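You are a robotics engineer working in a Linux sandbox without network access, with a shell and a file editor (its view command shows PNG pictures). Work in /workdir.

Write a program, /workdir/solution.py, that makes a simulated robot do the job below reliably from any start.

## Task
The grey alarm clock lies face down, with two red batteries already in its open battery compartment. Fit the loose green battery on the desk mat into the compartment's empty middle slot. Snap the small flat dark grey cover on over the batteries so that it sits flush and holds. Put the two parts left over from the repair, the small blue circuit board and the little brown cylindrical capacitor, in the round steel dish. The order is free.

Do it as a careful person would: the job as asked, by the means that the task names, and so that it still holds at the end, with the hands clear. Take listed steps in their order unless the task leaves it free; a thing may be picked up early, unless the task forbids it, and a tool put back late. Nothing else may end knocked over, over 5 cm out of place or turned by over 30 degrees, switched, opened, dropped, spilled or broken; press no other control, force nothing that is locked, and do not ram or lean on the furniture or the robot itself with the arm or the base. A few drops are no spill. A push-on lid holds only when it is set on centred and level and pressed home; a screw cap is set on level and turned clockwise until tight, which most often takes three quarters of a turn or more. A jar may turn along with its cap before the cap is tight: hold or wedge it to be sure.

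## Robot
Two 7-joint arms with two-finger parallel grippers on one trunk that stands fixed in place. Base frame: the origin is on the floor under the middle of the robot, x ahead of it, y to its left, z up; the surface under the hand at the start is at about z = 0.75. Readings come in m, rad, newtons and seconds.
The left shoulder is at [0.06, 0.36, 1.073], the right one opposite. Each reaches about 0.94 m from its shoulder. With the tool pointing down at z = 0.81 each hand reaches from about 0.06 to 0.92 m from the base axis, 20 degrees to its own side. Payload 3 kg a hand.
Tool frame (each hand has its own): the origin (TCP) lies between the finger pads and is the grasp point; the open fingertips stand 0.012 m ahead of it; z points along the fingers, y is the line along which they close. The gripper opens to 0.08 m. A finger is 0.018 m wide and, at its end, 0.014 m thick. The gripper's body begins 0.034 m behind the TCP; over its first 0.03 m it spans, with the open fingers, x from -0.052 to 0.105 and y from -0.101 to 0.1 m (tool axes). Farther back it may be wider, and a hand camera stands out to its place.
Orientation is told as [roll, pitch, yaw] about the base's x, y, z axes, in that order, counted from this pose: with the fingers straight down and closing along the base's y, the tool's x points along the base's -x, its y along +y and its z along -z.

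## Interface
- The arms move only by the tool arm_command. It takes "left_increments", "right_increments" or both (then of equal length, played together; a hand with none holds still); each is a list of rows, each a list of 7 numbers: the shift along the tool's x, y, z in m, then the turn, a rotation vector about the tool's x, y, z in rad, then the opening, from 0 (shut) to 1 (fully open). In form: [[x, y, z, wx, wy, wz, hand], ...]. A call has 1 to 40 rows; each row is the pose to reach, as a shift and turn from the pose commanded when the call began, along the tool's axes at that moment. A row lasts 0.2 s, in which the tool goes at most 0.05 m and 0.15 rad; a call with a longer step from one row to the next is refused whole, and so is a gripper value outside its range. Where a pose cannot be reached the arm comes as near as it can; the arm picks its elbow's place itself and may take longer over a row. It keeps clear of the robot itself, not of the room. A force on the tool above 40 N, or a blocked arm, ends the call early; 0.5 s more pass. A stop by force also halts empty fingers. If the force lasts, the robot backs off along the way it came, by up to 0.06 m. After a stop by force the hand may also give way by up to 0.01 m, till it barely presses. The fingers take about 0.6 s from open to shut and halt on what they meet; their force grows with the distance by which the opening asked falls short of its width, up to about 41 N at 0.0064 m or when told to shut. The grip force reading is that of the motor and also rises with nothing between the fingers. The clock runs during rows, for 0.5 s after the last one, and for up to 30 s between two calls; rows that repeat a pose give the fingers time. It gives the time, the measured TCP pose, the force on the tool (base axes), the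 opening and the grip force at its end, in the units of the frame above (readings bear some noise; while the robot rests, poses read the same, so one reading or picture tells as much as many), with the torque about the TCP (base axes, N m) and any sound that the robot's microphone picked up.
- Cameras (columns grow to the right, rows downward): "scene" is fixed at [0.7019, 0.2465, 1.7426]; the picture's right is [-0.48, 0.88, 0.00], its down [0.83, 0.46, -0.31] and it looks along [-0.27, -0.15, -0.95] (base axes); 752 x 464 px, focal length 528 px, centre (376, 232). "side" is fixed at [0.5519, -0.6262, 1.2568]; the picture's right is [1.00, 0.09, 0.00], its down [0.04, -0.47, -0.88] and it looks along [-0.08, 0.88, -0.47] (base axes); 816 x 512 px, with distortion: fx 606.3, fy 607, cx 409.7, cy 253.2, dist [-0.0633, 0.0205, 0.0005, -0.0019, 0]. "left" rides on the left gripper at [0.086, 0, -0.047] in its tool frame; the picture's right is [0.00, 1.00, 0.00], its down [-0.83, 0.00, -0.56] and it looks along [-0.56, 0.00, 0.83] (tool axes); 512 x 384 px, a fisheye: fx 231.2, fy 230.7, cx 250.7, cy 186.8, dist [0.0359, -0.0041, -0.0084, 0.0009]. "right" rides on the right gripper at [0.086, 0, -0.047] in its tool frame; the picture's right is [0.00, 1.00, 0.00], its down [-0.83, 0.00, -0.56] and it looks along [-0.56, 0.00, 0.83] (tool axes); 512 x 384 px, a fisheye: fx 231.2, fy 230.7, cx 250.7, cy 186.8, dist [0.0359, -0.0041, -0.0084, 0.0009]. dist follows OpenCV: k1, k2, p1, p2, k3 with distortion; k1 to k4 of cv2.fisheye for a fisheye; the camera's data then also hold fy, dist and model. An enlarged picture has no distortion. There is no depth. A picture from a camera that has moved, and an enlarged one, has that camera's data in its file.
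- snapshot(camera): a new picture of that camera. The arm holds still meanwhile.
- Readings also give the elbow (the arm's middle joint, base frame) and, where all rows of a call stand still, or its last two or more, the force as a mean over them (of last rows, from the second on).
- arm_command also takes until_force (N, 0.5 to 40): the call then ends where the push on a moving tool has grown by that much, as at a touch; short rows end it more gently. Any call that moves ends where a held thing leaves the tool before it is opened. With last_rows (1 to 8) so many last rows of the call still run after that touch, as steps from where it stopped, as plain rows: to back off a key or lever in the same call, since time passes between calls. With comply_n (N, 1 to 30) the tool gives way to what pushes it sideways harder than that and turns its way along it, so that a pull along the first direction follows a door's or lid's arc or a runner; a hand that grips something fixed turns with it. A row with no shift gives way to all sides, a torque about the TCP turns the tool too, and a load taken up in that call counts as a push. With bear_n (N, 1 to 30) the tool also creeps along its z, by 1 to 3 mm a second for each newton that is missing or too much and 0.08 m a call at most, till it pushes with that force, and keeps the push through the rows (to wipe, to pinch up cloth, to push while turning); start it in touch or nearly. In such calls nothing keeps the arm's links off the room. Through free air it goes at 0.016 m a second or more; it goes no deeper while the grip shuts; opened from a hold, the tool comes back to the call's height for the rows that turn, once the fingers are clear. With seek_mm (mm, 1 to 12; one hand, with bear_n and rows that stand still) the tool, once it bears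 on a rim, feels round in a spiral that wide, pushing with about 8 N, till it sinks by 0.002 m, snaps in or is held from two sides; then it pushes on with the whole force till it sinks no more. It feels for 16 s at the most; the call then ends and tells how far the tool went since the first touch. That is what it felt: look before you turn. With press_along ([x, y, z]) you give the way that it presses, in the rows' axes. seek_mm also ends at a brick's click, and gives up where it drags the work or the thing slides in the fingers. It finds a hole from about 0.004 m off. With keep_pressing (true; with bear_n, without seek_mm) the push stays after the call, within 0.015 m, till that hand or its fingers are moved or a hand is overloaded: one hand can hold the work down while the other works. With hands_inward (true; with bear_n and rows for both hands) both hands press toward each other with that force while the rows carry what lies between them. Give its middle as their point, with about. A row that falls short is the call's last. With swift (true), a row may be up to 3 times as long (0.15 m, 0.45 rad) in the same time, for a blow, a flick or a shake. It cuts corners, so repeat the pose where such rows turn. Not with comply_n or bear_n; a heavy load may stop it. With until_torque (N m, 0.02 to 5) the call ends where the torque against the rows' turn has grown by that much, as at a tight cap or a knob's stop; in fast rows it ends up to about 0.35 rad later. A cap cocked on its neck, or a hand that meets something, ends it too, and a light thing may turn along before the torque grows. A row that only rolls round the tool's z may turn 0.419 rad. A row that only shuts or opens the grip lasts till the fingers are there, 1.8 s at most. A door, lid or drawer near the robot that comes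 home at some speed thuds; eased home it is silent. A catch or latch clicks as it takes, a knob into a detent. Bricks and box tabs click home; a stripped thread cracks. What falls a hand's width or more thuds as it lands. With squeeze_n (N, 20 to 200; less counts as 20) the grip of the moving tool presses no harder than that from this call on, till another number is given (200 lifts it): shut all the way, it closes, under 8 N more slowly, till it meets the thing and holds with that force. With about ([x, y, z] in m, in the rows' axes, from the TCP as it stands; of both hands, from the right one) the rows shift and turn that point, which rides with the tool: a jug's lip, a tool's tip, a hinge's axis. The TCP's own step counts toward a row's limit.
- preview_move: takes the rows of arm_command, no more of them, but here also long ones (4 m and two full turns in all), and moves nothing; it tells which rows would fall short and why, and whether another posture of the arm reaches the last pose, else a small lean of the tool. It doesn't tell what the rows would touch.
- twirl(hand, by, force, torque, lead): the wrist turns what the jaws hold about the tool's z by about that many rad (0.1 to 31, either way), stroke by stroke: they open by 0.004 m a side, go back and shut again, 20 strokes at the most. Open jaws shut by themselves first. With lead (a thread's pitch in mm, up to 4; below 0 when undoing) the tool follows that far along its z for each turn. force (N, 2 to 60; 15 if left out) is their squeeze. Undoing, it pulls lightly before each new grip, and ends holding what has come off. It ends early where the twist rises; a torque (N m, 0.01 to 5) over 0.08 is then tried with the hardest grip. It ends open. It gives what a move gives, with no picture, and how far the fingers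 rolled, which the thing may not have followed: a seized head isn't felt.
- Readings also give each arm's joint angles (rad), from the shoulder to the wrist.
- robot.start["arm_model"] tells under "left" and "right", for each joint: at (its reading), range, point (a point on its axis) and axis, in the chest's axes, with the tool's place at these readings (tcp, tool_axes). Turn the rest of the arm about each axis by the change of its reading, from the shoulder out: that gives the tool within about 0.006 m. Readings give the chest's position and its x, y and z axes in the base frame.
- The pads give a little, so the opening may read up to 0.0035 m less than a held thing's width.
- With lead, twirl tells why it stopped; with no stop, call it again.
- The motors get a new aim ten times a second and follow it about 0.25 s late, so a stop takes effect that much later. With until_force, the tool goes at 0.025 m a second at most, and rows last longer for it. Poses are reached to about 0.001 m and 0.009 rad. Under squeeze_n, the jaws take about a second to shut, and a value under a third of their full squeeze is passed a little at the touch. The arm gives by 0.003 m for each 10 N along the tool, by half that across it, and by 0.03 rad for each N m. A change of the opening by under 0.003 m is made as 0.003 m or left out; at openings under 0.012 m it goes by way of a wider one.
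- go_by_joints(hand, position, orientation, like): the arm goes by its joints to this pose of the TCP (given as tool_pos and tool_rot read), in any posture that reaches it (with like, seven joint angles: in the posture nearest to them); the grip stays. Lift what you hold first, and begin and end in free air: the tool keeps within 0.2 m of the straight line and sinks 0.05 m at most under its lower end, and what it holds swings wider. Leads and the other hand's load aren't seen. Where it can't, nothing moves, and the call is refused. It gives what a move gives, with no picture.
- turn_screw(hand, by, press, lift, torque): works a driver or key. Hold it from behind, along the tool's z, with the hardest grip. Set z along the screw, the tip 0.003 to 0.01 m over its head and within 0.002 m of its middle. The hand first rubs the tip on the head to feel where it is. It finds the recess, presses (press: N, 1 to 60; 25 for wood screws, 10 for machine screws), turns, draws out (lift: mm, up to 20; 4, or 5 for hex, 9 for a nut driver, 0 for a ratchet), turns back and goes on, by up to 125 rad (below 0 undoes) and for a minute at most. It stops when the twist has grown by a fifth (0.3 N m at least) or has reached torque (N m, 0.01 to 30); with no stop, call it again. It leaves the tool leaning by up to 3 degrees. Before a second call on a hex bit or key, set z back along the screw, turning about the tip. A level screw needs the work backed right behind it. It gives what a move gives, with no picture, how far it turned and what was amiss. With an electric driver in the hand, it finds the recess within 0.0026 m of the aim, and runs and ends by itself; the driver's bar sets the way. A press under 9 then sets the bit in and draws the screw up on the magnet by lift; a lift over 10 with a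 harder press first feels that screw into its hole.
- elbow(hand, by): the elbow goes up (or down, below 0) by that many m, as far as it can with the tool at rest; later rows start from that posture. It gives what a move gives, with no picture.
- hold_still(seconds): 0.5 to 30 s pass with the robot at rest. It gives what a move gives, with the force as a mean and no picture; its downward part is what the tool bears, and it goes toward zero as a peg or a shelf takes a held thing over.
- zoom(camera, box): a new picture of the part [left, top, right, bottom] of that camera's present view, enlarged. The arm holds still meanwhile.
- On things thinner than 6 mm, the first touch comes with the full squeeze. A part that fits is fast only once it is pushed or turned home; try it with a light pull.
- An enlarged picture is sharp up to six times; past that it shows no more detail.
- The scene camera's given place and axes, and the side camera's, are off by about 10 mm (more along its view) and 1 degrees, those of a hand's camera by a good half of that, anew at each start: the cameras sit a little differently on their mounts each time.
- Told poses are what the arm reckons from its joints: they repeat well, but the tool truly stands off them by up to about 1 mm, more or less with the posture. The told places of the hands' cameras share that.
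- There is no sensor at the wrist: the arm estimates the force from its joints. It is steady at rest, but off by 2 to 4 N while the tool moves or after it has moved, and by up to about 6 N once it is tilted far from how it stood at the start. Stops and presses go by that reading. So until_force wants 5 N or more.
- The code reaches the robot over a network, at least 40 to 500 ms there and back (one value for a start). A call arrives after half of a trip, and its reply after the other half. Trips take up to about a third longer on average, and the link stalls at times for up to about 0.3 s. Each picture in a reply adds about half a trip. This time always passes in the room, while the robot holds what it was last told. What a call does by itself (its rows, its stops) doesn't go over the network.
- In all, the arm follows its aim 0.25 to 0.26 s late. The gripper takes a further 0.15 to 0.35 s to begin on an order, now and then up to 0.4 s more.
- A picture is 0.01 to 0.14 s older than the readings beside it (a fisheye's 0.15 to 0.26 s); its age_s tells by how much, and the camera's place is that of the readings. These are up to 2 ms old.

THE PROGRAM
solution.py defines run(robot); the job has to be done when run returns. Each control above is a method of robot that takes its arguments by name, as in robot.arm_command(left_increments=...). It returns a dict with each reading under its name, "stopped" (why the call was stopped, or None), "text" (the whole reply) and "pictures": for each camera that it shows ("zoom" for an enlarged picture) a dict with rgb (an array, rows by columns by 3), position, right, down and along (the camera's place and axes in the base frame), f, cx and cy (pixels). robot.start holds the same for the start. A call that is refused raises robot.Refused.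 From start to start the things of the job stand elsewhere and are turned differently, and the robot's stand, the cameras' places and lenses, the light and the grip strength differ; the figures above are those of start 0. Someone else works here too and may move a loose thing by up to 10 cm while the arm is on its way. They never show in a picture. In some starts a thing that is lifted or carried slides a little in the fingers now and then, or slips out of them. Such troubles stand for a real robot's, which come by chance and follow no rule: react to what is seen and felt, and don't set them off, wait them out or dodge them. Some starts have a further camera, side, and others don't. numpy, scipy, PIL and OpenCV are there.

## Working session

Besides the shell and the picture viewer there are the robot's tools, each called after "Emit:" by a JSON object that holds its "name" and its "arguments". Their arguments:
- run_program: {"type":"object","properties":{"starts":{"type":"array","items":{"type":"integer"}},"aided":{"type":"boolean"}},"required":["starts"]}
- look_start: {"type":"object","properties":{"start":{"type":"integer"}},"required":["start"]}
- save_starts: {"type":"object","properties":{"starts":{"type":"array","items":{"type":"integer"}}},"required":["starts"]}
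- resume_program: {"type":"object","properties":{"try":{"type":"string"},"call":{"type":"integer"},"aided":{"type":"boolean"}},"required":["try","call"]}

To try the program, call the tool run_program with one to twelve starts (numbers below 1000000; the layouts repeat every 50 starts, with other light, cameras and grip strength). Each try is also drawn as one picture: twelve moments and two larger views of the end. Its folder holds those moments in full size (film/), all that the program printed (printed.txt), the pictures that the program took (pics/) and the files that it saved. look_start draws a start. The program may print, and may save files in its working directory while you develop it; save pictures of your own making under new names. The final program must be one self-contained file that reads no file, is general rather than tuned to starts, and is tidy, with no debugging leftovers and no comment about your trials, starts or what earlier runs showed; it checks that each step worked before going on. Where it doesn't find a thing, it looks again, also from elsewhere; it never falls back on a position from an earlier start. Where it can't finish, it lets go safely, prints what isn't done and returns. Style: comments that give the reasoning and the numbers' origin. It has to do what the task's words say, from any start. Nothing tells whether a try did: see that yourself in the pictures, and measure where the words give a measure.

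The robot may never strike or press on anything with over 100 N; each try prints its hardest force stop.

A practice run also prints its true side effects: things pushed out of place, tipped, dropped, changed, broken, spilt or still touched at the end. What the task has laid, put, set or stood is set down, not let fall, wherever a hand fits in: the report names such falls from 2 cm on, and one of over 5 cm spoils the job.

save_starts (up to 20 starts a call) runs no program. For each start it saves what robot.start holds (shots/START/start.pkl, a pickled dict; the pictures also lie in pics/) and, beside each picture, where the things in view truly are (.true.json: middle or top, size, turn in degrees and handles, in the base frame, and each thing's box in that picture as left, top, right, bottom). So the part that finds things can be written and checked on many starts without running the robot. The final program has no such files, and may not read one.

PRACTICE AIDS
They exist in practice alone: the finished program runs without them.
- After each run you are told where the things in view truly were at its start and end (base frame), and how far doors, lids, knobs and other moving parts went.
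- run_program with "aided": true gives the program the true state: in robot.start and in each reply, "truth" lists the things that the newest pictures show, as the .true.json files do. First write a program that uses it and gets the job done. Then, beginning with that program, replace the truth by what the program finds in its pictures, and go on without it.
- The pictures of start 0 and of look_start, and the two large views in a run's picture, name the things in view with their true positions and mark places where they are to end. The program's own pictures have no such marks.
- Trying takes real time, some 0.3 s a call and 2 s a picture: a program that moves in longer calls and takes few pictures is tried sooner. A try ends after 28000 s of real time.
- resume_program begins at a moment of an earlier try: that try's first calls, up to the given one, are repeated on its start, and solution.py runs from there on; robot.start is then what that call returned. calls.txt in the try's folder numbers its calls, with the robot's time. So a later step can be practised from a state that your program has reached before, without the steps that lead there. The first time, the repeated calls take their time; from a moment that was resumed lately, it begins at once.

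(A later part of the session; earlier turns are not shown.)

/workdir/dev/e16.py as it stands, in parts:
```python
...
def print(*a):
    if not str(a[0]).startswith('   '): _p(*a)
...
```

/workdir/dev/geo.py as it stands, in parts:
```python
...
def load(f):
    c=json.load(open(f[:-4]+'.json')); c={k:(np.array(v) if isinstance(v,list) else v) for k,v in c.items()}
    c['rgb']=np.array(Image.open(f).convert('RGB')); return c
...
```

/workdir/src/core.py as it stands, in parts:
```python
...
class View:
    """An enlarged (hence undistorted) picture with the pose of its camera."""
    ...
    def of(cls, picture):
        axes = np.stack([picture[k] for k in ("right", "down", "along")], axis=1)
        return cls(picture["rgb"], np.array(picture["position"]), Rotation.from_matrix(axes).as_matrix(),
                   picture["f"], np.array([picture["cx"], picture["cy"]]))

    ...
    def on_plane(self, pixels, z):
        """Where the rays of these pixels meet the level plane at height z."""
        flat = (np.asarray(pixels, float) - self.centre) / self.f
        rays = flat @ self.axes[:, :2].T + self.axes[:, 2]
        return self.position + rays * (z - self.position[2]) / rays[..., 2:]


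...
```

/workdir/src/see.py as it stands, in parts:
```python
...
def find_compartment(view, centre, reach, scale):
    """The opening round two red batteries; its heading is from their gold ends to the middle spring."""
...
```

View /workdir/tmp/end.png

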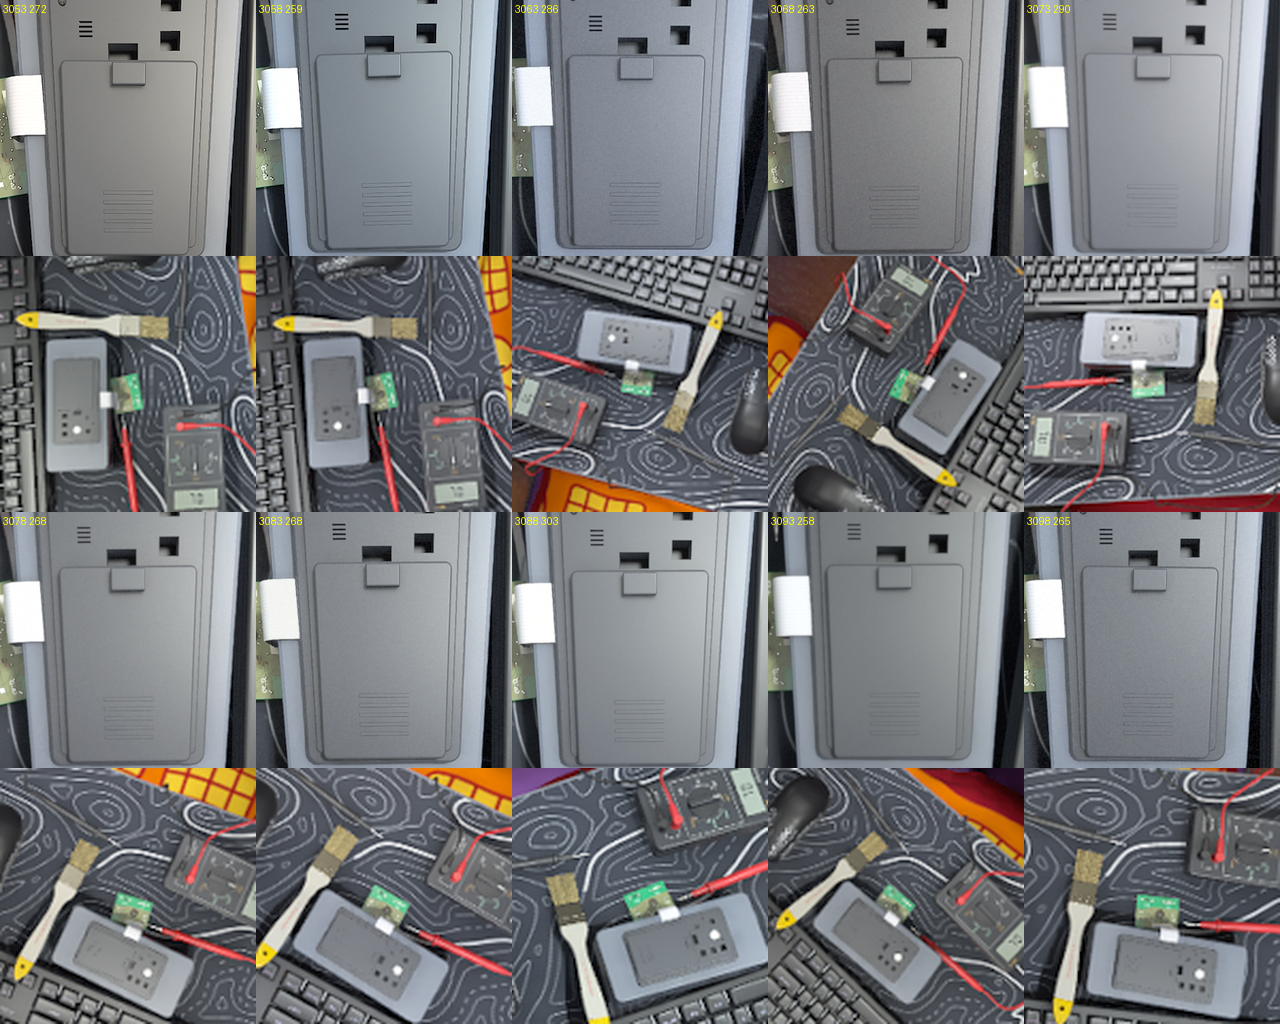

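View /workdir/tmp/all.png

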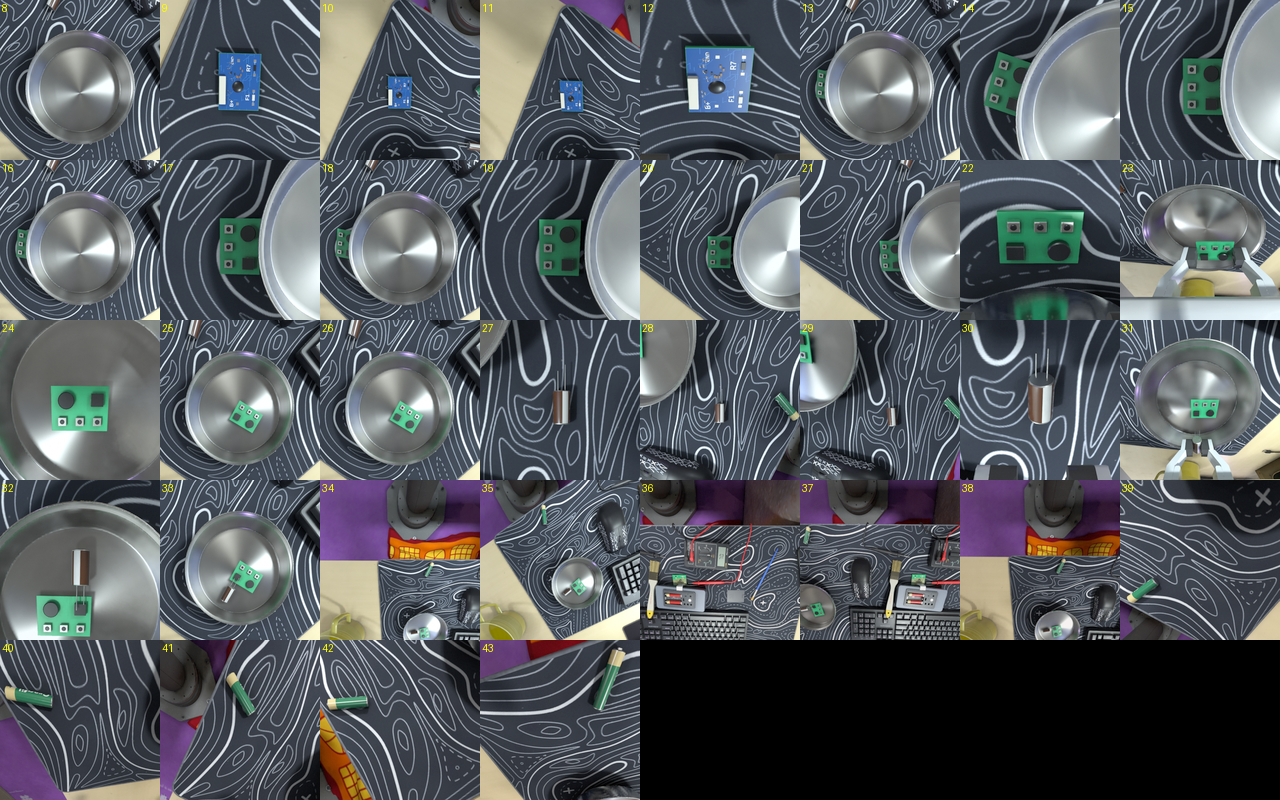

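```bash
cd /workdir && cat > dev/yaws.py <<'EOF'
"""Pose of the compartment in each of a try's close looks at it (mount error not corrected)."""
import sys, glob, json, numpy as np
sys.path.insert(0, '/workdir/tmp')
import importlib
S = importlib.import_module('sol_052')
from PIL import Image
for name in sys.argv[1:]:
    d = '/workdir/runs/' + name
    calls = [l.split() for l in open(d + '/calls.txt')]
    zooms = [c for c in calls if c[3] == 'zoom']
    print(name)
    for k, j in enumerate(sorted(glob.glob(d + '/pics/*_zoom.json'))):
        m = json.load(open(j))
        if m['position'][1] > 0.05 and m['position'][2] < 0.935:
            m['rgb'] = np.array(Image.open(j[:-5] + '.png').convert('RGB'))
            v = S.View.of(m)
            c = v.on_plane(np.array(m['rgb'].shape[1::-1]) / 2, S.RIM_Z)
            for t in S.find_compartment(v, c, 0.06, 0.0002):
                print('  ', k, 'call', zooms[k][0], np.round(t.pos, 4), round(np.degrees(t.yaw), 1))
EOF
python3 dev/yaws.py 052_start3063 052_start3093 050_start3041 052_start3053; cat dev/x_slide.py; grep -n "def pinch" -A 22 src/job.py
```

```text
052_start3063
   40 call 128 [0.6066 0.2682 0.792 ] 444.6
   45 call 148 [0.6074 0.2682 0.792 ] 443.5
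   46 call 157 [0.6071 0.2691 0.792 ] 444.1
   47 call 171 [0.6036 0.27   0.792 ] 455.8
   48 call 190 [0.6044 0.2718 0.792 ] 455.6
   49 call 198 [0.6039 0.2716 0.792 ] 455.9
   58 call 236 [0.5953 0.2792 0.792 ] 455.4
052_start3093
   41 call 119 [0.6045 0.2244 0.792 ] 445.1
   46 call 138 [0.6045 0.2267 0.792 ] 444.5
   47 call 149 [0.6049 0.2264 0.792 ] 444.9
   48 call 162 [0.602  0.2289 0.792 ] 452.6
   49 call 181 [0.6023 0.2234 0.792 ] 452.9
   50 call 190 [0.602  0.2231 0.792 ] 452.4
   55 call 209 [0.599 0.223 0.792] 452.5
050_start3041
   35 call 122 [0.5492 0.2787 0.792 ] 446.4
   45 call 171 [0.5461 0.2803 0.792 ] 444.7
   46 call 186 [0.5496 0.2786 0.792 ] 445.8
   47 call 201 [0.5511 0.2852 0.792 ] 445.7
   48 call 224 [0.553  0.2869 0.792 ] 447.0
   49 call 238 [0.5535 0.2872 0.792 ] 446.6
   54 call 257 [0.561  0.2848 0.792 ] 446.8
052_start3053
   35 call 115 [0.6519 0.2312 0.792 ] 445.4
   40 call 134 [0.6529 0.2308 0.792 ] 446.1
   41 call 149 [0.6532 0.2353 0.792 ] 444.9
   42 call 162 [0.6537 0.2375 0.792 ] 445.0
   43 call 192 [0.6541 0.2379 0.792 ] 444.8
   44 call 203 [0.6538 0.2343 0.792 ] 444.5
   49 call 222 [0.6563 0.2232 0.792 ] 444.6

def run(robot):
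    desk = Desk()
    left, right = Worker(robot, "left", desk), Worker(robot, "right", desk)
    print(attempt(right, left, lambda hand: put_in_dish(hand, BOARD), 4))
    hand = right
    for _ in range(3):
        cap = hand.locate(CAPACITOR); dish = hand.locate(DISH); there = hand.spot(BOARD, dish.pos, 0.075)
        far = apart(cap.pos, dish.pos) - 0.074
        if far < 0.004: break
        to = np.arctan2(*(cap.pos - dish.pos)[1::-1])
        hand.drag(free_place(dish, to - np.pi / 2, 0.03, 0.01, footprint(there, *BOARD_SIZE)), to - np.pi / 2, far * heading(to))
    print('SETBACK hook done', far)
    for _ in range(2):
        print('Not done', attempt(right, left, lambda hand: put_in_dish(hand, CAPACITOR), 4))
    right.park()
484:def pinch(hand, slot, push):
485-    """Squeeze the battery against its spring so that the plus end drops off the block.
486-
487-    One finger stands on the clock's back, 37 mm from the slot's middle and so beyond the spring, and holds
488-    the clock. The other closes on the plus end in steps, till it is 18.5 mm from the middle: 3.5 mm inside
489-    the end of a seated battery. A slight roll keeps it off the rim; taking that out presses the end down.
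490-    """
491-    yaw = wrap(slot.yaw - np.pi / 2, hand.easy_yaw(slot.pos))
492-
493-    def stance(width, roll, z=RIM_Z - push / STIFFNESS):
494-        return np.r_[along(slot, 0.037, z) - tool_axes(yaw, 0, roll) @ [0, width / 2, TIP], yaw, 0, roll]
495-
496-    above = stance(0.0695, -0.04, RIM_Z + 0.012)
497-    hand.move(above[:3] + 0.015 * UP, *above[3:], opening=0.0695)
498-    hand.settle(above[:3], *above[3:])
499-    hand.follow(stance(0.0695, -0.04), step=0.003, hold=1)
500-    for width, roll in ((0.066, -0.04), (0.0625, -0.04), (0.059, -0.04), (0.0555, -0.04), (0.0555, 0), (0.061, 0)):
501-        hand.follow(stance(width, roll), width, hold=3)
502-    hand.follow(stance(0.061, 0, RIM_Z + 0.02), step=0.008)
503-
504-
505-def press_battery(hand, slot):
506-    """Press on the plus end; True if the fingers get down to the top of a seated battery, 3 mm below the rim."""
```

Emit:
{"name": "run_program", "arguments": {"starts": [3100,3105,3110,3115,3120,3125,3130,3135,3140,3145]}}

```text
start 3100: the program ran to its end; ended at 484 s after 256 calls; force stops 0; side effects: none; picture: runs/053_start3100/film.png
truly, at the start (base frame, m): small battery middle [0.48, 0.022, 0.758], turned 84.0 degrees; centre clock battery slot top [0.603, 0.275, 0.779], turned -95.0 degrees; alarm clock middle [0.605, 0.296, 0.772], turned -95.0 degrees; salvaged circuit board middle [0.534, -0.113, 0.757], turned 133.0 degrees; steel parts dish middle [0.702, -0.04, 0.774], turned -86.0 degrees; capacitor middle [0.453, 0.037, 0.759], turned -89.0 degrees; monitor power button middle [0.92, 0.023, 0.963], slid to -0.0 (shut 0.0, open 0.002); test lead plug middle [0.486, 0.34, 0.787], turned -5.0 degrees; test lead plug middle [0.485, 0.327, 0.787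], turned -5.0 degrees; range dial middle [0.481, 0.375, 0.783], turned to 135.0 degrees (shut 0.0, open 270.0); space key middle [0.667, 0.375, 0.782], slid to -0.0 (shut 0.0, open 0.004); small battery middle [0.591, 0.277, 0.785], turned -92.0 degrees; ribbon cable middle [0.567, 0.296, 0.777], its own corners [[0.564, 0.304, 0.762], [0.564, 0.287, 0.762], [0.577, 0.288, 0.788], [0.578, 0.305, 0.788]], 53% lying open; alt key middle [0.669, 0.447, 0.782], slid to -0.0 (shut 0.0, open 0.004); small battery middle [0.614, 0.275, 0.785], turned -92.0 degrees; plastic jug middle [0.634, -0.313, 0.818], turned -10.0 degrees
truly, at the end (base frame, m): small battery middle [0.599, 0.276, 0.784], turned -96.0 degrees; centre clock battery slot top [0.6, 0.276, 0.779], turned -96.0 degrees; alarm clock middle [0.602, 0.296, 0.772], turned -96.0 degrees; salvaged circuit board middle [0.718, -0.037, 0.771], turned 102.0 degrees; steel parts dish middle [0.702, -0.04, 0.774], turned -86.0 degrees; capacitor middle [0.677, -0.047, 0.773], turned 102.0 degrees; range dial middle [0.481, 0.375, 0.783], turned to 135.0 degrees (shut 0.0, open 270.0); test lead plug middle [0.486, 0.34, 0.787], turned -5.0 degrees; multimeter middle [0.481, 0.379, 0.766], turned -5.0 degrees; test lead plug middle [0.485, 0.327, 0.787], turned -5.0 degrees; fine brush middle [0.536, 0.555, 0.756], turned -22.0 degrees; test probe middle [0.557, 0.371, 0.759], turned -88.0 degrees; sys key middle [0.67, 0.471, 0.782], slid to -0.0 (shut 0.0, open 0.004); ctrl key middle [0.671, 0.494, 0.782], slid to -0.0 (shut 0.0, open 0.004); ribbon cable middle [0.565, 0.297, 0.778], its own corners [[0.564, 0.305, 0.762], [0.563, 0.288, 0.762], [0.574, 0.288, 0.788], [0.575, 0.305, 0.788]], 45% lying open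; alt key middle [0.669, 0.447, 0.782], slid to -0.0 (shut 0.0, open 0.004)
truly, parts that move: monitor power button slides from 0 (shut) to 2 (open) mm: -0 at the start, -0 to -0 on the way, -0 at the end; range dial turns from 0 (shut) to 270 (open) degrees: 135 at the start, 135 to 135 on the way, 135 at the end; space key slides from 0 (shut) to 4 (open) mm: -0 at the start, -0 to -0 on the way, -0 at the end; alt key slides from 0 (shut) to 4 (open) mm: -0 at the start, -0 to -0 on the way, -0 at the end; sys key slides from 0 (shut) to 4 (open) mm: -0 at the start, -0 to -0 on the way, -0 at the end; ctrl key slides from 0 (shut) to 4 (open) mm: -0 at the start, -0 to -0 on the way, -0 at the end; keypad plus key slides from 0 (shut) to 4 (open) mm: -0 at the start, -0 to -0 on the way, -0 at the end; menu mouse button slides from 0 (shut) to 1 (open) mm: -0 at the start, -0 to -0 on the way, -0 at the end

start 3105: the program ran to its end; ended at 400 s after 246 calls; force stops 1, the hardest at 40 N; side effects: none; picture: runs/053_start3105/film.png
truly, at the start (base frame, m): small battery middle [0.439, -0.155, 0.758], turned 112.0 degrees; centre clock battery slot top [0.603, 0.175, 0.779], turned -95.0 degrees; alarm clock middle [0.605, 0.196, 0.772], turned -95.0 degrees; salvaged circuit board middle [0.434, -0.247, 0.757], turned -160.0 degrees; steel parts dish middle [0.682, -0.206, 0.774], turned -171.0 degrees; capacitor middle [0.564, -0.062, 0.759], turned -77.0 degrees; space key middle [0.667, 0.275, 0.782], slid to -0.0 (shut 0.0, open 0.004); m key middle [0.685, 0.239, 0.782], slid to -0.0 (shut 0.0, open 0.004); n key middle [0.686, 0.258, 0.782], slid to -0.0 (shut 0.0, open 0.004); second alt key middle [0.665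, 0.204, 0.782], slid to -0.0 (shut 0.0, open 0.004); comma key middle [0.685, 0.22, 0.782], slid to -0.0 (shut 0.0, open 0.004); b key middle [0.686, 0.277, 0.782], slid to -0.0 (shut 0.0, open 0.004); period key middle [0.684, 0.201, 0.782], slid to -0.0 (shut 0.0, open 0.004); j key middle [0.704, 0.248, 0.782], slid to -0.0 (shut 0.0, open 0.004); k key middle [0.704, 0.229, 0.782], slid to -0.0 (shut 0.0, open 0.004); v key middle [0.687, 0.296, 0.782], slid to -0.0 (shut 0.0, open 0.004)
truly, at the end (base frame, m): small battery middle [0.603, 0.181, 0.784], turned -95.0 degrees; centre clock battery slot top [0.603, 0.18, 0.779], turned -95.0 degrees; alarm clock middle [0.605, 0.201, 0.772], turned -95.0 degrees; salvaged circuit board middle [0.7, -0.206, 0.771], turned 90.0 degrees; steel parts dish middle [0.682, -0.206, 0.774], turned -171.0 degrees; capacitor middle [0.655, -0.215, 0.773], turned 90.0 degrees; fine brush middle [0.536, 0.455, 0.756], turned -22.0 degrees; phone charger middle [0.497, 0.689, 0.818], turned -90.0 degrees; phone power button middle [0.548, 0.57, 0.759], slid to -0.0 (shut 0.0, open 0.001); phone middle [0.523, 0.599, 0.758], turned -70.0 degrees; lamp adaptor middle [0.531, 0.689, 0.822], turned -90.0 degrees; travel adaptor middle [0.449, 0.686, 0.798], turned -90.0 degrees; lamp lead middle [0.576, 0.685, 0.812]; range dial middle [0.481, 0.275, 0.783], turned to 135.0 degrees (shut 0.0, open 270.0); multimeter middle [0.481, 0.279, 0.766], turned -5.0 degrees; ctrl key middle [0.671, 0.394, 0.782], slid to -0.0 (shut 0.0, open 0.004)
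truly, parts that move: space key slides from 0 (shut) to 4 (open) mm: -0 at the start, -0 to -0 on the way, -0 at the end; m key slides from 0 (shut) to 4 (open) mm: -0 at the start, -0 to -0 on the way, -0 at the end; n key slides from 0 (shut) to 4 (open) mm: -0 at the start, -0 to -0 on the way, -0 at the end; second alt key slides from 0 (shut) to 4 (open) mm: -0 at the start, -0 to -0 on the way, -0 at the end; comma key slides from 0 (shut) to 4 (open) mm: -0 at the start, -0 to -0 on the way, -0 at the end; b key slides from 0 (shut) to 4 (open) mm: -0 at the start, -0 to -0 on the way, -0 at the end; period key slides from 0 (shut) to 4 (open) mm: -0 at the start, -0 to -0 on the way, -0 at the end; j key slides from 0 (shut) to 4 (open) mm: -0 at the start, -0 to -0 on the way, -0 at the end
Setback with the circuit board: stopped in row 14 (right hand): the held thing left the tool; the commanded pose is now the measured one

start 3110: the program ran to its end; ended at 534 s after 285 calls; force stops 0; side effects: none; picture: runs/053_start3110/film.png
truly, at the start (base frame, m): small battery middle [0.466, -0.005, 0.758], turned 7.0 degrees; centre clock battery slot top [0.603, 0.225, 0.779], turned -95.0 degrees; alarm clock middle [0.605, 0.246, 0.772], turned -95.0 degrees; salvaged circuit board middle [0.543, -0.205, 0.757], turned 37.0 degrees; steel parts dish middle [0.688, -0.129, 0.774], turned 70.0 degrees; capacitor middle [0.547, -0.004, 0.759], turned 168.0 degrees; test lead plug middle [0.486, 0.29, 0.787], turned -5.0 degrees; test lead plug middle [0.485, 0.277, 0.787], turned -5.0 degrees; range dial middle [0.481, 0.325, 0.783], turned to 135.0 degrees (shut 0.0, open 270.0); multimeter middle [0.481, 0.329, 0.766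], turned -5.0 degrees; ribbon cable middle [0.567, 0.246, 0.777], its own corners [[0.564, 0.254, 0.762], [0.564, 0.237, 0.762], [0.577, 0.238, 0.788], [0.578, 0.255, 0.788]], 53% lying open; test probe middle [0.557, 0.321, 0.759], turned -88.0 degrees; small battery middle [0.591, 0.227, 0.785], turned -92.0 degrees; clock circuit board middle [0.549, 0.24, 0.757], turned -90.0 degrees; small battery middle [0.614, 0.225, 0.785], turned -92.0 degrees; menu mouse button middle [0.585, 0.044, 0.775], slid to -0.0 (shut 0.0, open 0.001)
truly, at the end (base frame, m): small battery middle [0.604, 0.229, 0.784], turned -95.0 degrees; centre clock battery slot top [0.604, 0.229, 0.779], turned -95.0 degrees; alarm clock middle [0.606, 0.25, 0.772], turned -95.0 degrees; salvaged circuit board middle [0.705, -0.127, 0.771], turned -85.0 degrees; steel parts dish middle [0.688, -0.129, 0.774], turned 70.0 degrees; capacitor middle [0.663, -0.141, 0.773], turned 95.0 degrees; fine brush middle [0.536, 0.505, 0.756], turned -22.0 degrees; range dial middle [0.481, 0.325, 0.783], turned to 135.0 degrees (shut 0.0, open 270.0); multimeter middle [0.481, 0.329, 0.766], turned -5.0 degrees; test lead plug middle [0.486, 0.29, 0.787], turned -5.0 degrees; test lead plug middle [0.485, 0.277, 0.787], turned -5.0 degrees; test probe middle [0.557, 0.321, 0.759], turned -88.0 degrees; phone middle [0.523, 0.65, 0.758], turned -70.0 degrees; ctrl key middle [0.671, 0.444, 0.782], slid to -0.0 (shut 0.0, open 0.004); phone charger middle [0.497, 0.74, 0.818], turned -90.0 degrees; sys key middle [0.67, 0.421, 0.782], slid to -0.0 (shut 0.0, open 0.004)
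truly, parts that move: range dial turns from 0 (shut) to 270 (open) degrees: 135 at the start, 135 to 135 on the way, 135 at the end; menu mouse button slides from 0 (shut) to 1 (open) mm: -0 at the start, -0 to -0 on the way, -0 at the end; ctrl key slides from 0 (shut) to 4 (open) mm: -0 at the start, -0 to -0 on the way, -0 at the end; keypad enter key slides from 0 (shut) to 4 (open) mm: -0 at the start, -0 to -0 on the way, -0 at the end; scroll wheel turns from 0 (shut) to 360 (open) degrees: -0 at the start, -0 to -0 on the way, -0 at the end; monitor power button slides from 0 (shut) to 2 (open) mm: -0 at the start, -0 to -0 on the way, -0 at the end; keypad plus key slides from 0 (shut) to 4 (open) mm: -0 at the start, -0 to -0 on the way, -0 at the end; keypad minus key slides from 0 (shut) to 4 (open) mm: -0 at the start, -0 to -0 on the way, -0 at the end
Setback with the circuit board: the fingers missed the circuit board
Setback with the circuit board: the circuit board is no longer where it was

start 3115: the program ran to its end; ended at 504 s after 256 calls; force stops 0; side effects: none; picture: runs/053_start3115/film.png
truly, at the start (base frame, m): small battery middle [0.407, -0.199, 0.758], turned 59.0 degrees; centre clock battery slot top [0.553, 0.225, 0.779], turned -95.0 degrees; alarm clock middle [0.555, 0.246, 0.772], turned -95.0 degrees; salvaged circuit board middle [0.421, -0.116, 0.757], turned -133.0 degrees; steel parts dish middle [0.63, -0.1, 0.774], turned -90.0 degrees; capacitor middle [0.442, -0.036, 0.759], turned -76.0 degrees; test lead plug middle [0.436, 0.29, 0.787], turned -5.0 degrees; range dial middle [0.431, 0.325, 0.783], turned to 135.0 degrees (shut 0.0, open 270.0); test lead plug middle [0.435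, 0.276, 0.787], turned -5.0 degrees; space key middle [0.617, 0.325, 0.782], slid to -0.0 (shut 0.0, open 0.004); alt key middle [0.619, 0.397, 0.782], slid to -0.0 (shut 0.0, open 0.004); test probe middle [0.507, 0.321, 0.759], turned -88.0 degrees; sys key middle [0.62, 0.42, 0.782], slid to -0.0 (shut 0.0, open 0.004); c key middle [0.638, 0.365, 0.782], slid to -0.0 (shut 0.0, open 0.004); v key middle [0.637, 0.346, 0.782], slid to -0.0 (shut 0.0, open 0.004); x key middle [0.638, 0.384, 0.782], slid to -0.0 (shut 0.0, open 0.004)
truly, at the end (base frame, m): small battery middle [0.552, 0.221, 0.784], turned -95.0 degrees; centre clock battery slot top [0.552, 0.221, 0.779], turned -95.0 degrees; alarm clock middle [0.554, 0.242, 0.772], turned -95.0 degrees; salvaged circuit board middle [0.647, -0.098, 0.771], turned 100.0 degrees; steel parts dish middle [0.63, -0.1, 0.774], turned -90.0 degrees; capacitor middle [0.604, -0.113, 0.773], turned 99.0 degrees; fine brush middle [0.486, 0.505, 0.756], turned -22.0 degrees; computer power button middle [0.655, -0.503, 1.121], slid to -0.0 (shut 0.0, open 0.002); range dial middle [0.431, 0.325, 0.783], turned to 135.0 degrees (shut 0.0, open 270.0); ctrl key middle [0.621, 0.444, 0.782], slid to -0.0 (shut 0.0, open 0.004); sys key middle [0.62, 0.42, 0.782], slid to -0.0 (shut 0.0, open 0.004); multimeter middle [0.431, 0.329, 0.766], turned -5.0 degrees; test lead plug middle [0.436, 0.29, 0.787], turned -5.0 degrees; alt key middle [0.619, 0.397, 0.782], slid to -0.0 (shut 0.0, open 0.004); shift key middle [0.64, 0.434, 0.782], slid to -0.0 (shut 0.0, open 0.004); test probe middle [0.507, 0.321, 0.759], turned -88.0 degrees
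truly, parts that move: range dial turns from 0 (shut) to 270 (open) degrees: 135 at the start, 135 to 135 on the way, 135 at the end; space key slides from 0 (shut) to 4 (open) mm: -0 at the start, -0 to -0 on the way, -0 at the end; alt key slides from 0 (shut) to 4 (open) mm: -0 at the start, -0 to -0 on the way, -0 at the end; sys key slides from 0 (shut) to 4 (open) mm: -0 at the start, -0 to -0 on the way, -0 at the end; c key slides from 0 (shut) to 4 (open) mm: -0 at the start, -0 to -0 on the way, -0 at the end; v key slides from 0 (shut) to 4 (open) mm: -0 at the start, -0 to -0 on the way, -0 at the end; x key slides from 0 (shut) to 4 (open) mm: -0 at the start, -0 to -0 on the way, -0 at the end; ctrl key slides from 0 (shut) to 4 (open) mm: -0 at the start, -0 to -0 on the way, -0 at the end
Setback with the circuit board: the circuit board is no longer where it was

start 3120: the program ran to its end; ended at 438 s after 279 calls; force stops 0; side effects: none; picture: runs/053_start3120/film.png
truly, at the start (base frame, m): small battery middle [0.511, -0.238, 0.758], turned 12.0 degrees; centre clock battery slot top [0.603, 0.175, 0.779], turned -95.0 degrees; alarm clock middle [0.605, 0.196, 0.772], turned -95.0 degrees; salvaged circuit board middle [0.57, -0.224, 0.757], turned -177.0 degrees; steel parts dish middle [0.706, -0.163, 0.774], turned -8.0 degrees; capacitor middle [0.553, -0.065, 0.759], turned -151.0 degrees; small battery middle [0.591, 0.177, 0.785], turned -92.0 degrees; small battery middle [0.614, 0.175, 0.785], turned -92.0 degrees; ribbon cable middle [0.567, 0.196, 0.777], its own corners [[0.564, 0.204, 0.762], [0.564, 0.187, 0.762], [0.577, 0.188, 0.788], [0.578, 0.205, 0.788]], 53% lying open; test lead plug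 middle [0.485, 0.227, 0.787], turned -5.0 degrees; test lead plug middle [0.486, 0.24, 0.787], turned -5.0 degrees; second alt key middle [0.665, 0.204, 0.782], slid to -0.0 (shut 0.0, open 0.004); fn key middle [0.664, 0.18, 0.782], slid to -0.0 (shut 0.0, open 0.004); menu key middle [0.663, 0.156, 0.782], slid to -0.0 (shut 0.0, open 0.004); period key middle [0.684, 0.201, 0.782], slid to -0.0 (shut 0.0, open 0.004); comma key middle [0.684, 0.22, 0.782], slid to -0.0 (shut 0.0, open 0.004)
truly, at the end (base frame, m): small battery middle [0.603, 0.172, 0.784], turned -95.0 degrees; centre clock battery slot top [0.603, 0.172, 0.779], turned -95.0 degrees; alarm clock middle [0.605, 0.192, 0.772], turned -95.0 degrees; salvaged circuit board middle [0.724, -0.163, 0.771], turned 92.0 degrees; steel parts dish middle [0.706, -0.163, 0.774], turned -8.0 degrees; capacitor middle [0.68, -0.173, 0.773], turned 92.0 degrees; fine brush middle [0.536, 0.455, 0.756], turned -22.0 degrees; phone charger middle [0.497, 0.69, 0.818], turned -90.0 degrees; phone middle [0.523, 0.6, 0.758], turned -70.0 degrees; lamp adaptor middle [0.531, 0.69, 0.822], turned -90.0 degrees; travel adaptor middle [0.449, 0.686, 0.798], turned -90.0 degrees; range dial middle [0.481, 0.275, 0.783], turned to 135.0 degrees (shut 0.0, open 270.0); lamp lead middle [0.576, 0.685, 0.812]; multimeter middle [0.481, 0.279, 0.766], turned -5.0 degrees; test lead plug middle [0.486, 0.24, 0.787], turned -5.0 degrees; computer power button middle [0.705, -0.553, 1.121], slid to -0.0 (shut 0.0, open 0.002)
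truly, parts that move: second alt key slides from 0 (shut) to 4 (open) mm: -0 at the start, -0 to -0 on the way, -0 at the end; fn key slides from 0 (shut) to 4 (open) mm: -0 at the start, -0 to -0 on the way, -0 at the end; menu key slides from 0 (shut) to 4 (open) mm: -0 at the start, -0 to -0 on the way, -0 at the end; period key slides from 0 (shut) to 4 (open) mm: -0 at the start, -0 to -0 on the way, -0 at the end; comma key slides from 0 (shut) to 4 (open) mm: -0 at the start, -0 to -0 on the way, -0 at the end; range dial turns from 0 (shut) to 270 (open) degrees: 135 at the start, 135 to 135 on the way, 135 at the end; menu mouse button slides from 0 (shut) to 1 (open) mm: -0 at the start, -0 to -0 on the way, -0 at the end; scroll wheel turns from 0 (shut) to 360 (open) degrees: -0 at the start, -0 to -0 on the way, -0 at the end
Setback with the circuit board: stopped in row 4 (right hand): the held thing left the tool; the commanded pose is now the measured one

start 3125: the program ran to its end; ended at 453 s after 257 calls; force stops 0; side effects: none; picture: runs/053_start3125/film.png
truly, at the start (base frame, m): small battery middle [0.479, -0.171, 0.758], turned -84.0 degrees; centre clock battery slot top [0.603, 0.225, 0.779], turned -95.0 degrees; alarm clock middle [0.605, 0.246, 0.772], turned -95.0 degrees; salvaged circuit board middle [0.55, -0.143, 0.757], turned 70.0 degrees; steel parts dish middle [0.68, -0.1, 0.774], turned -90.0 degrees; capacitor middle [0.516, -0.082, 0.759], turned 123.0 degrees; monitor middle [0.929, 0.197, 1.107], turned to 0.0 degrees (shut -15.0, open 5.0); small battery middle [0.614, 0.224, 0.785], turned -92.0 degrees; second alt key middle [0.665, 0.254, 0.782], slid to -0.0 (shut 0.0, open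 0.004); small battery middle [0.591, 0.227, 0.785], turned -92.0 degrees; fn key middle [0.664, 0.23, 0.782], slid to -0.0 (shut 0.0, open 0.004); comma key middle [0.685, 0.27, 0.782], slid to -0.0 (shut 0.0, open 0.004); period key middle [0.684, 0.251, 0.782], slid to -0.0 (shut 0.0, open 0.004); m key middle [0.685, 0.289, 0.782], slid to -0.0 (shut 0.0, open 0.004); slash key middle [0.683, 0.232, 0.782], slid to -0.0 (shut 0.0, open 0.004); space key middle [0.667, 0.325, 0.782], slid to -0.0 (shut 0.0, open 0.004)
truly, at the end (base frame, m): small battery middle [0.603, 0.226, 0.784], turned -94.0 degrees; centre clock battery slot top [0.603, 0.226, 0.779], turned -94.0 degrees; alarm clock middle [0.604, 0.247, 0.772], turned -94.0 degrees; salvaged circuit board middle [0.697, -0.097, 0.771], turned -82.0 degrees; steel parts dish middle [0.68, -0.1, 0.774], turned -90.0 degrees; capacitor middle [0.655, -0.113, 0.773], turned 98.0 degrees; fine brush middle [0.536, 0.505, 0.756], turned -22.0 degrees; range dial middle [0.481, 0.325, 0.783], turned to 135.0 degrees (shut 0.0, open 270.0); multimeter middle [0.481, 0.329, 0.766], turned -5.0 degrees; test lead plug middle [0.486, 0.29, 0.787], turned -5.0 degrees; test lead plug middle [0.485, 0.276, 0.787], turned -5.0 degrees; test probe middle [0.557, 0.321, 0.759], turned -88.0 degrees; phone middle [0.523, 0.649, 0.758], turned -70.0 degrees; computer power button middle [0.705, -0.503, 1.121], slid to -0.0 (shut 0.0, open 0.002); ctrl key middle [0.671, 0.444, 0.782], slid to -0.0 (shut 0.0, open 0.004); phone charger middle [0.497, 0.739, 0.818], turned -90.0 degrees
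truly, parts that move: monitor turns from -15 (shut) to 5 (open) degrees: 0 at the start, 0 to 0 on the way, 0 at the end; second alt key slides from 0 (shut) to 4 (open) mm: -0 at the start, -0 to -0 on the way, -0 at the end; fn key slides from 0 (shut) to 4 (open) mm: -0 at the start, -0 to -0 on the way, -0 at the end; comma key slides from 0 (shut) to 4 (open) mm: -0 at the start, -0 to -0 on the way, -0 at the end; period key slides from 0 (shut) to 4 (open) mm: -0 at the start, -0 to -0 on the way, -0 at the end; m key slides from 0 (shut) to 4 (open) mm: -0 at the start, -0 to -0 on the way, -0 at the end; slash key slides from 0 (shut) to 4 (open) mm: -0 at the start, -0 to -0 on the way, -0 at the end; space key slides from 0 (shut) to 4 (open) mm: -0 at the start, -0 to -0 on the way, -0 at the end
Setback with the circuit board: the circuit board is no longer where it was

start 3130: the program ran to its end; ended at 370 s after 231 calls; force stops 1, the hardest at 40 N; side effects: none; picture: runs/053_start3130/film.png
truly, at the start (base frame, m): small battery middle [0.511, -0.053, 0.758], turned 26.0 degrees; centre clock battery slot top [0.603, 0.225, 0.779], turned -95.0 degrees; alarm clock middle [0.605, 0.246, 0.772], turned -95.0 degrees; salvaged circuit board middle [0.489, -0.152, 0.757], turned -166.0 degrees; steel parts dish middle [0.68, -0.1, 0.774], turned -90.0 degrees; capacitor middle [0.561, -0.021, 0.759], turned -112.0 degrees; test lead plug middle [0.486, 0.29, 0.787], turned -5.0 degrees; range dial middle [0.481, 0.325, 0.783], turned to 135.0 degrees (shut 0.0, open 270.0); test lead plug middle [0.485, 0.276, 0.787], turned -5.0 degrees; ribbon cable middle [0.567, 0.246, 0.777], its own corners [[0.564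, 0.254, 0.762], [0.564, 0.237, 0.762], [0.577, 0.237, 0.788], [0.578, 0.254, 0.788]], 53% lying open; space key middle [0.667, 0.325, 0.782], slid to -0.0 (shut 0.0, open 0.004); small battery middle [0.591, 0.227, 0.785], turned -92.0 degrees; test probe middle [0.557, 0.321, 0.759], turned -88.0 degrees; multimeter middle [0.481, 0.329, 0.766], turned -5.0 degrees; alt key middle [0.669, 0.397, 0.782], slid to -0.0 (shut 0.0, open 0.004); small battery middle [0.614, 0.224, 0.785], turned -92.0 degrees
truly, at the end (base frame, m): small battery middle [0.603, 0.215, 0.784], turned -95.0 degrees; centre clock battery slot top [0.603, 0.215, 0.779], turned -95.0 degrees; alarm clock middle [0.605, 0.235, 0.772], turned -95.0 degrees; salvaged circuit board middle [0.697, -0.098, 0.771], turned 98.0 degrees; steel parts dish middle [0.68, -0.1, 0.774], turned -90.0 degrees; capacitor middle [0.654, -0.114, 0.773], turned 98.0 degrees; fine brush middle [0.536, 0.505, 0.756], turned -22.0 degrees; range dial middle [0.481, 0.325, 0.783], turned to 135.0 degrees (shut 0.0, open 270.0); multimeter middle [0.481, 0.329, 0.766], turned -5.0 degrees; test lead plug middle [0.486, 0.29, 0.787], turned -5.0 degrees; test lead plug middle [0.485, 0.276, 0.787], turned -5.0 degrees; test probe middle [0.557, 0.321, 0.759], turned -88.0 degrees; phone middle [0.523, 0.649, 0.758], turned -70.0 degrees; ctrl key middle [0.671, 0.444, 0.782], slid to -0.0 (shut 0.0, open 0.004); phone charger middle [0.497, 0.739, 0.818], turned -90.0 degrees; computer power button middle [0.705, -0.503, 1.121], slid to -0.0 (shut 0.0, open 0.002)
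truly, parts that move: range dial turns from 0 (shut) to 270 (open) degrees: 135 at the start, 135 to 135 on the way, 135 at the end; space key slides from 0 (shut) to 4 (open) mm: -0 at the start, -0 to -0 on the way, -0 at the end; alt key slides from 0 (shut) to 4 (open) mm: -0 at the start, -0 to -0 on the way, -0 at the end; ctrl key slides from 0 (shut) to 4 (open) mm: -0 at the start, -0 to -0 on the way, -0 at the end; menu mouse button slides from 0 (shut) to 1 (open) mm: -0 at the start, -0 to -0 on the way, -0 at the end; keypad enter key slides from 0 (shut) to 4 (open) mm: -0 at the start, -0 to -0 on the way, -0 at the end; scroll wheel turns from 0 (shut) to 360 (open) degrees: -0 at the start, -0 to -0 on the way, -0 at the end; monitor power button slides from 0 (shut) to 2 (open) mm: -0 at the start, -0 to -0 on the way, -0 at the end

start 3135: the program ran to its end; ended at 434 s after 276 calls; force stops 0; side effects: none; picture: runs/053_start3135/film.png
truly, at the start (base frame, m): small battery middle [0.496, -0.171, 0.758], turned -99.0 degrees; centre clock battery slot top [0.653, 0.175, 0.779], turned -95.0 degrees; alarm clock middle [0.655, 0.196, 0.772], turned -95.0 degrees; salvaged circuit board middle [0.581, -0.254, 0.757], turned -105.0 degrees; steel parts dish middle [0.716, -0.161, 0.774], turned -76.0 degrees; capacitor middle [0.56, -0.071, 0.759], turned -13.0 degrees; test lead plug middle [0.536, 0.24, 0.787], turned -5.0 degrees; test lead plug middle [0.535, 0.226, 0.787], turned -5.0 degrees; range dial middle [0.531, 0.275, 0.783], turned to 135.0 degrees (shut 0.0, open 270.0); ribbon cable middle [0.617, 0.196, 0.777], its own corners [[0.614, 0.204, 0.762], [0.614, 0.187, 0.762], [0.627, 0.187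, 0.788], [0.628, 0.204, 0.788]], 53% lying open; small battery middle [0.641, 0.177, 0.785], turned -92.0 degrees; multimeter middle [0.531, 0.279, 0.766], turned -5.0 degrees; small battery middle [0.664, 0.174, 0.785], turned -92.0 degrees; test probe middle [0.607, 0.271, 0.759], turned -88.0 degrees; clock circuit board middle [0.599, 0.189, 0.757], turned -90.0 degrees; second alt key middle [0.715, 0.204, 0.782], slid to -0.0 (shut 0.0, open 0.004)
truly, at the end (base frame, m): small battery middle [0.653, 0.177, 0.784], turned -96.0 degrees; centre clock battery slot top [0.653, 0.176, 0.779], turned -95.0 degrees; alarm clock middle [0.655, 0.197, 0.772], turned -95.0 degrees; salvaged circuit board middle [0.734, -0.161, 0.771], turned 92.0 degrees; steel parts dish middle [0.716, -0.161, 0.774], turned -76.0 degrees; capacitor middle [0.69, -0.153, 0.773], turned -88.0 degrees; phone charger middle [0.547, 0.689, 0.818], turned -90.0 degrees; fine brush middle [0.586, 0.455, 0.756], turned -22.0 degrees; travel adaptor middle [0.499, 0.686, 0.798], turned -90.0 degrees; phone middle [0.573, 0.599, 0.758], turned -70.0 degrees; lamp adaptor middle [0.581, 0.689, 0.822], turned -90.0 degrees; range dial middle [0.531, 0.275, 0.783], turned to 135.0 degrees (shut 0.0, open 270.0); multimeter middle [0.531, 0.279, 0.766], turned -5.0 degrees; lamp lead middle [0.626, 0.685, 0.812]; test lead plug middle [0.536, 0.24, 0.787], turned -5.0 degrees; test lead plug middle [0.535, 0.226, 0.787], turned -5.0 degrees
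truly, parts that move: range dial turns from 0 (shut) to 270 (open) degrees: 135 at the start, 135 to 135 on the way, 135 at the end; second alt key slides from 0 (shut) to 4 (open) mm: -0 at the start, -0 to -0 on the way, -0 at the end; menu mouse button slides from 0 (shut) to 1 (open) mm: -0 at the start, -0 to -0 on the way, -0 at the end; scroll wheel turns from 0 (shut) to 360 (open) degrees: -0 at the start, -0 to -0 on the way, -0 at the end; main mouse button slides from 0 (shut) to 1 (open) mm: -0 at the start, -0 to -0 on the way, -0 at the end; keypad enter key slides from 0 (shut) to 4 (open) mm: -0 at the start, -0 to -0 on the way, -0 at the end; back thumb button slides from 0 (shut) to 1 (open) mm: -0 at the start, -0 to -0 on the way, -0 at the end; forward thumb button slides from 0 (shut) to 1 (open) mm: -0 at the start, -0 to -0 on the way, -0 at the end
Setback with the circuit board: the circuit board is no longer where it was
Setback with the cover: stopped in row 5 (left hand): the held thing left the tool; the commanded pose is now the measured one
Setback with the cover: the cover does not lie centred on the compartment

start 3140: the program ran to its end; ended at 396 s after 252 calls; force stops 0; side effects: none; picture: runs/053_start3140/film.png
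truly, at the start (base frame, m): small battery middle [0.588, -0.02, 0.758], turned 99.0 degrees; centre clock battery slot top [0.653, 0.275, 0.779], turned -95.0 degrees; alarm clock middle [0.655, 0.296, 0.772], turned -95.0 degrees; salvaged circuit board middle [0.544, -0.149, 0.757], turned 120.0 degrees; steel parts dish middle [0.737, -0.096, 0.774], turned 129.0 degrees; capacitor middle [0.616, 0.036, 0.759], turned -180.0 degrees; test lead plug middle [0.535, 0.327, 0.787], turned -5.0 degrees; test lead plug middle [0.536, 0.34, 0.787], turned -5.0 degrees; range dial middle [0.531, 0.375, 0.783], turned to 135.0 degrees (shut 0.0, open 270.0); ribbon cable middle [0.617, 0.296, 0.777], its own corners [[0.614, 0.304, 0.762], [0.614, 0.287, 0.762], [0.627, 0.288, 0.788], [0.628, 0.305, 0.788]], 53% lying open; small battery middle [0.641, 0.277, 0.785], turned -92.0 degrees; small battery middle [0.664, 0.275, 0.785], turned -92.0 degrees; multimeter middle [0.531, 0.379, 0.766], turned -5.0 degrees; clock circuit board middle [0.599, 0.29, 0.757], turned -90.0 degrees; flat brush middle [0.629, 0.207, 0.774], turned 171.0 degrees; test probe middle [0.607, 0.371, 0.759], turned -88.0 degrees
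truly, at the end (base frame, m): small battery middle [0.652, 0.274, 0.784], turned -95.0 degrees; centre clock battery slot top [0.652, 0.274, 0.779], turned -95.0 degrees; alarm clock middle [0.654, 0.295, 0.772], turned -95.0 degrees; salvaged circuit board middle [0.754, -0.093, 0.771], turned 96.0 degrees; steel parts dish middle [0.737, -0.096, 0.774], turned 129.0 degrees; capacitor middle [0.712, -0.108, 0.773], turned 96.0 degrees; range dial middle [0.531, 0.375, 0.783], turned to 135.0 degrees (shut 0.0, open 270.0); test lead plug middle [0.536, 0.34, 0.787], turned -5.0 degrees; multimeter middle [0.531, 0.379, 0.766], turned -5.0 degrees; test lead plug middle [0.535, 0.327, 0.787], turned -5.0 degrees; fine brush middle [0.586, 0.555, 0.756], turned -22.0 degrees; test probe middle [0.607, 0.371, 0.759], turned -88.0 degrees; test lead middle [0.475, 0.449, 0.694]; ribbon cable middle [0.617, 0.296, 0.777], its own corners [[0.615, 0.305, 0.762], [0.615, 0.288, 0.762], [0.626, 0.286, 0.788], [0.627, 0.303, 0.788]], 45% lying open; clock circuit board middle [0.6, 0.29, 0.757], turned -89.0 degrees; sys key middle [0.72, 0.471, 0.782], slid to -0.0 (shut 0.0, open 0.004)
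truly, parts that move: range dial turns from 0 (shut) to 270 (open) degrees: 135 at the start, 135 to 135 on the way, 135 at the end; computer power button slides from 0 (shut) to 2 (open) mm: -0 at the start, -0 to -0 on the way, -0 at the end; monitor power button slides from 0 (shut) to 2 (open) mm: -0 at the start, -0 to -0 on the way, -0 at the end; keypad enter key slides from 0 (shut) to 4 (open) mm: -0 at the start, -0 to -0 on the way, -0 at the end; keypad plus key slides from 0 (shut) to 4 (open) mm: -0 at the start, -0 to -0 on the way, -0 at the end; menu mouse button slides from 0 (shut) to 1 (open) mm: -0 at the start, -0 to -0 on the way, -0 at the end; scroll wheel turns from 0 (shut) to 360 (open) degrees: -0 at the start, -0 to -0 on the way, -0 at the end; keypad period key slides from 0 (shut) to 4 (open) mm: -0 at the start, -0 to -0 on the way, -0 at the end

start 3145: the program ran to its end; ended at 531 s after 285 calls; force stops 1, the hardest at 40 N; side effects: none; picture: runs/053_start3145/film.png
truly, at the start (base frame, m): small battery middle [0.498, -0.059, 0.758], turned -155.0 degrees; centre clock battery slot top [0.603, 0.225, 0.779], turned -95.0 degrees; alarm clock middle [0.605, 0.246, 0.772], turned -95.0 degrees; salvaged circuit board middle [0.42, -0.162, 0.757], turned 156.0 degrees; steel parts dish middle [0.673, -0.138, 0.774], turned -45.0 degrees; capacitor middle [0.422, -0.073, 0.759], turned -78.0 degrees; test lead plug middle [0.486, 0.29, 0.787], turned -5.0 degrees; test lead plug middle [0.485, 0.277, 0.787], turned -5.0 degrees; small battery middle [0.591, 0.227, 0.785], turned -92.0 degrees; ribbon cable middle [0.567, 0.246, 0.777], its own corners [[0.564, 0.254, 0.762], [0.564,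 0.237, 0.762], [0.577, 0.238, 0.788], [0.578, 0.255, 0.788]], 53% lying open; range dial middle [0.481, 0.325, 0.783], turned to 135.0 degrees (shut 0.0, open 270.0); small battery middle [0.614, 0.225, 0.785], turned -92.0 degrees; space key middle [0.667, 0.325, 0.782], slid to -0.0 (shut 0.0, open 0.004); second alt key middle [0.665, 0.254, 0.782], slid to -0.0 (shut 0.0, open 0.004); n key middle [0.686, 0.308, 0.782], slid to -0.0 (shut 0.0, open 0.004); test probe middle [0.557, 0.321, 0.759], turned -88.0 degrees
truly, at the end (base frame, m): small battery middle [0.605, 0.224, 0.784], turned -95.0 degrees; centre clock battery slot top [0.605, 0.224, 0.779], turned -95.0 degrees; alarm clock middle [0.606, 0.245, 0.772], turned -95.0 degrees; salvaged circuit board middle [0.69, -0.136, 0.771], turned 95.0 degrees; steel parts dish middle [0.673, -0.138, 0.774], turned -45.0 degrees; capacitor middle [0.648, -0.148, 0.773], turned 95.0 degrees; range dial middle [0.481, 0.325, 0.783], turned to 135.0 degrees (shut 0.0, open 270.0); fine brush middle [0.536, 0.505, 0.756], turned -22.0 degrees; multimeter middle [0.481, 0.329, 0.766], turned -5.0 degrees; test lead plug middle [0.486, 0.29, 0.787], turned -5.0 degrees; test lead plug middle [0.485, 0.277, 0.787], turned -5.0 degrees; test probe middle [0.557, 0.321, 0.759], turned -88.0 degrees; phone middle [0.523, 0.65, 0.758], turned -70.0 degrees; computer power button middle [0.705, -0.503, 1.121], slid to -0.0 (shut 0.0, open 0.002); ctrl key middle [0.671, 0.444, 0.782], slid to -0.0 (shut 0.0, open 0.004); phone charger middle [0.497, 0.74, 0.818], turned -90.0 degrees
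truly, parts that move: range dial turns from 0 (shut) to 270 (open) degrees: 135 at the start, 135 to 135 on the way, 135 at the end; space key slides from 0 (shut) to 4 (open) mm: -0 at the start, -0 to -0 on the way, -0 at the end; second alt key slides from 0 (shut) to 4 (open) mm: -0 at the start, -0 to -0 on the way, -0 at the end; n key slides from 0 (shut) to 4 (open) mm: -0 at the start, -0 to -0 on the way, -0 at the end; monitor power button slides from 0 (shut) to 2 (open) mm: -0 at the start, -0 to -0 on the way, -0 at the end; keypad enter key slides from 0 (shut) to 4 (open) mm: -0 at the start, -0 to -0 on the way, -0 at the end; keypad plus key slides from 0 (shut) to 4 (open) mm: -0 at the start, -0 to -0 on the way, -0 at the end; keypad period key slides from 0 (shut) to 4 (open) mm: -0 at the start, -0 to -0 on the way, -0 at the end
Setback with the cover: stopped in row 5 (left hand): the held thing left the tool; the commanded pose is now the measured one
```

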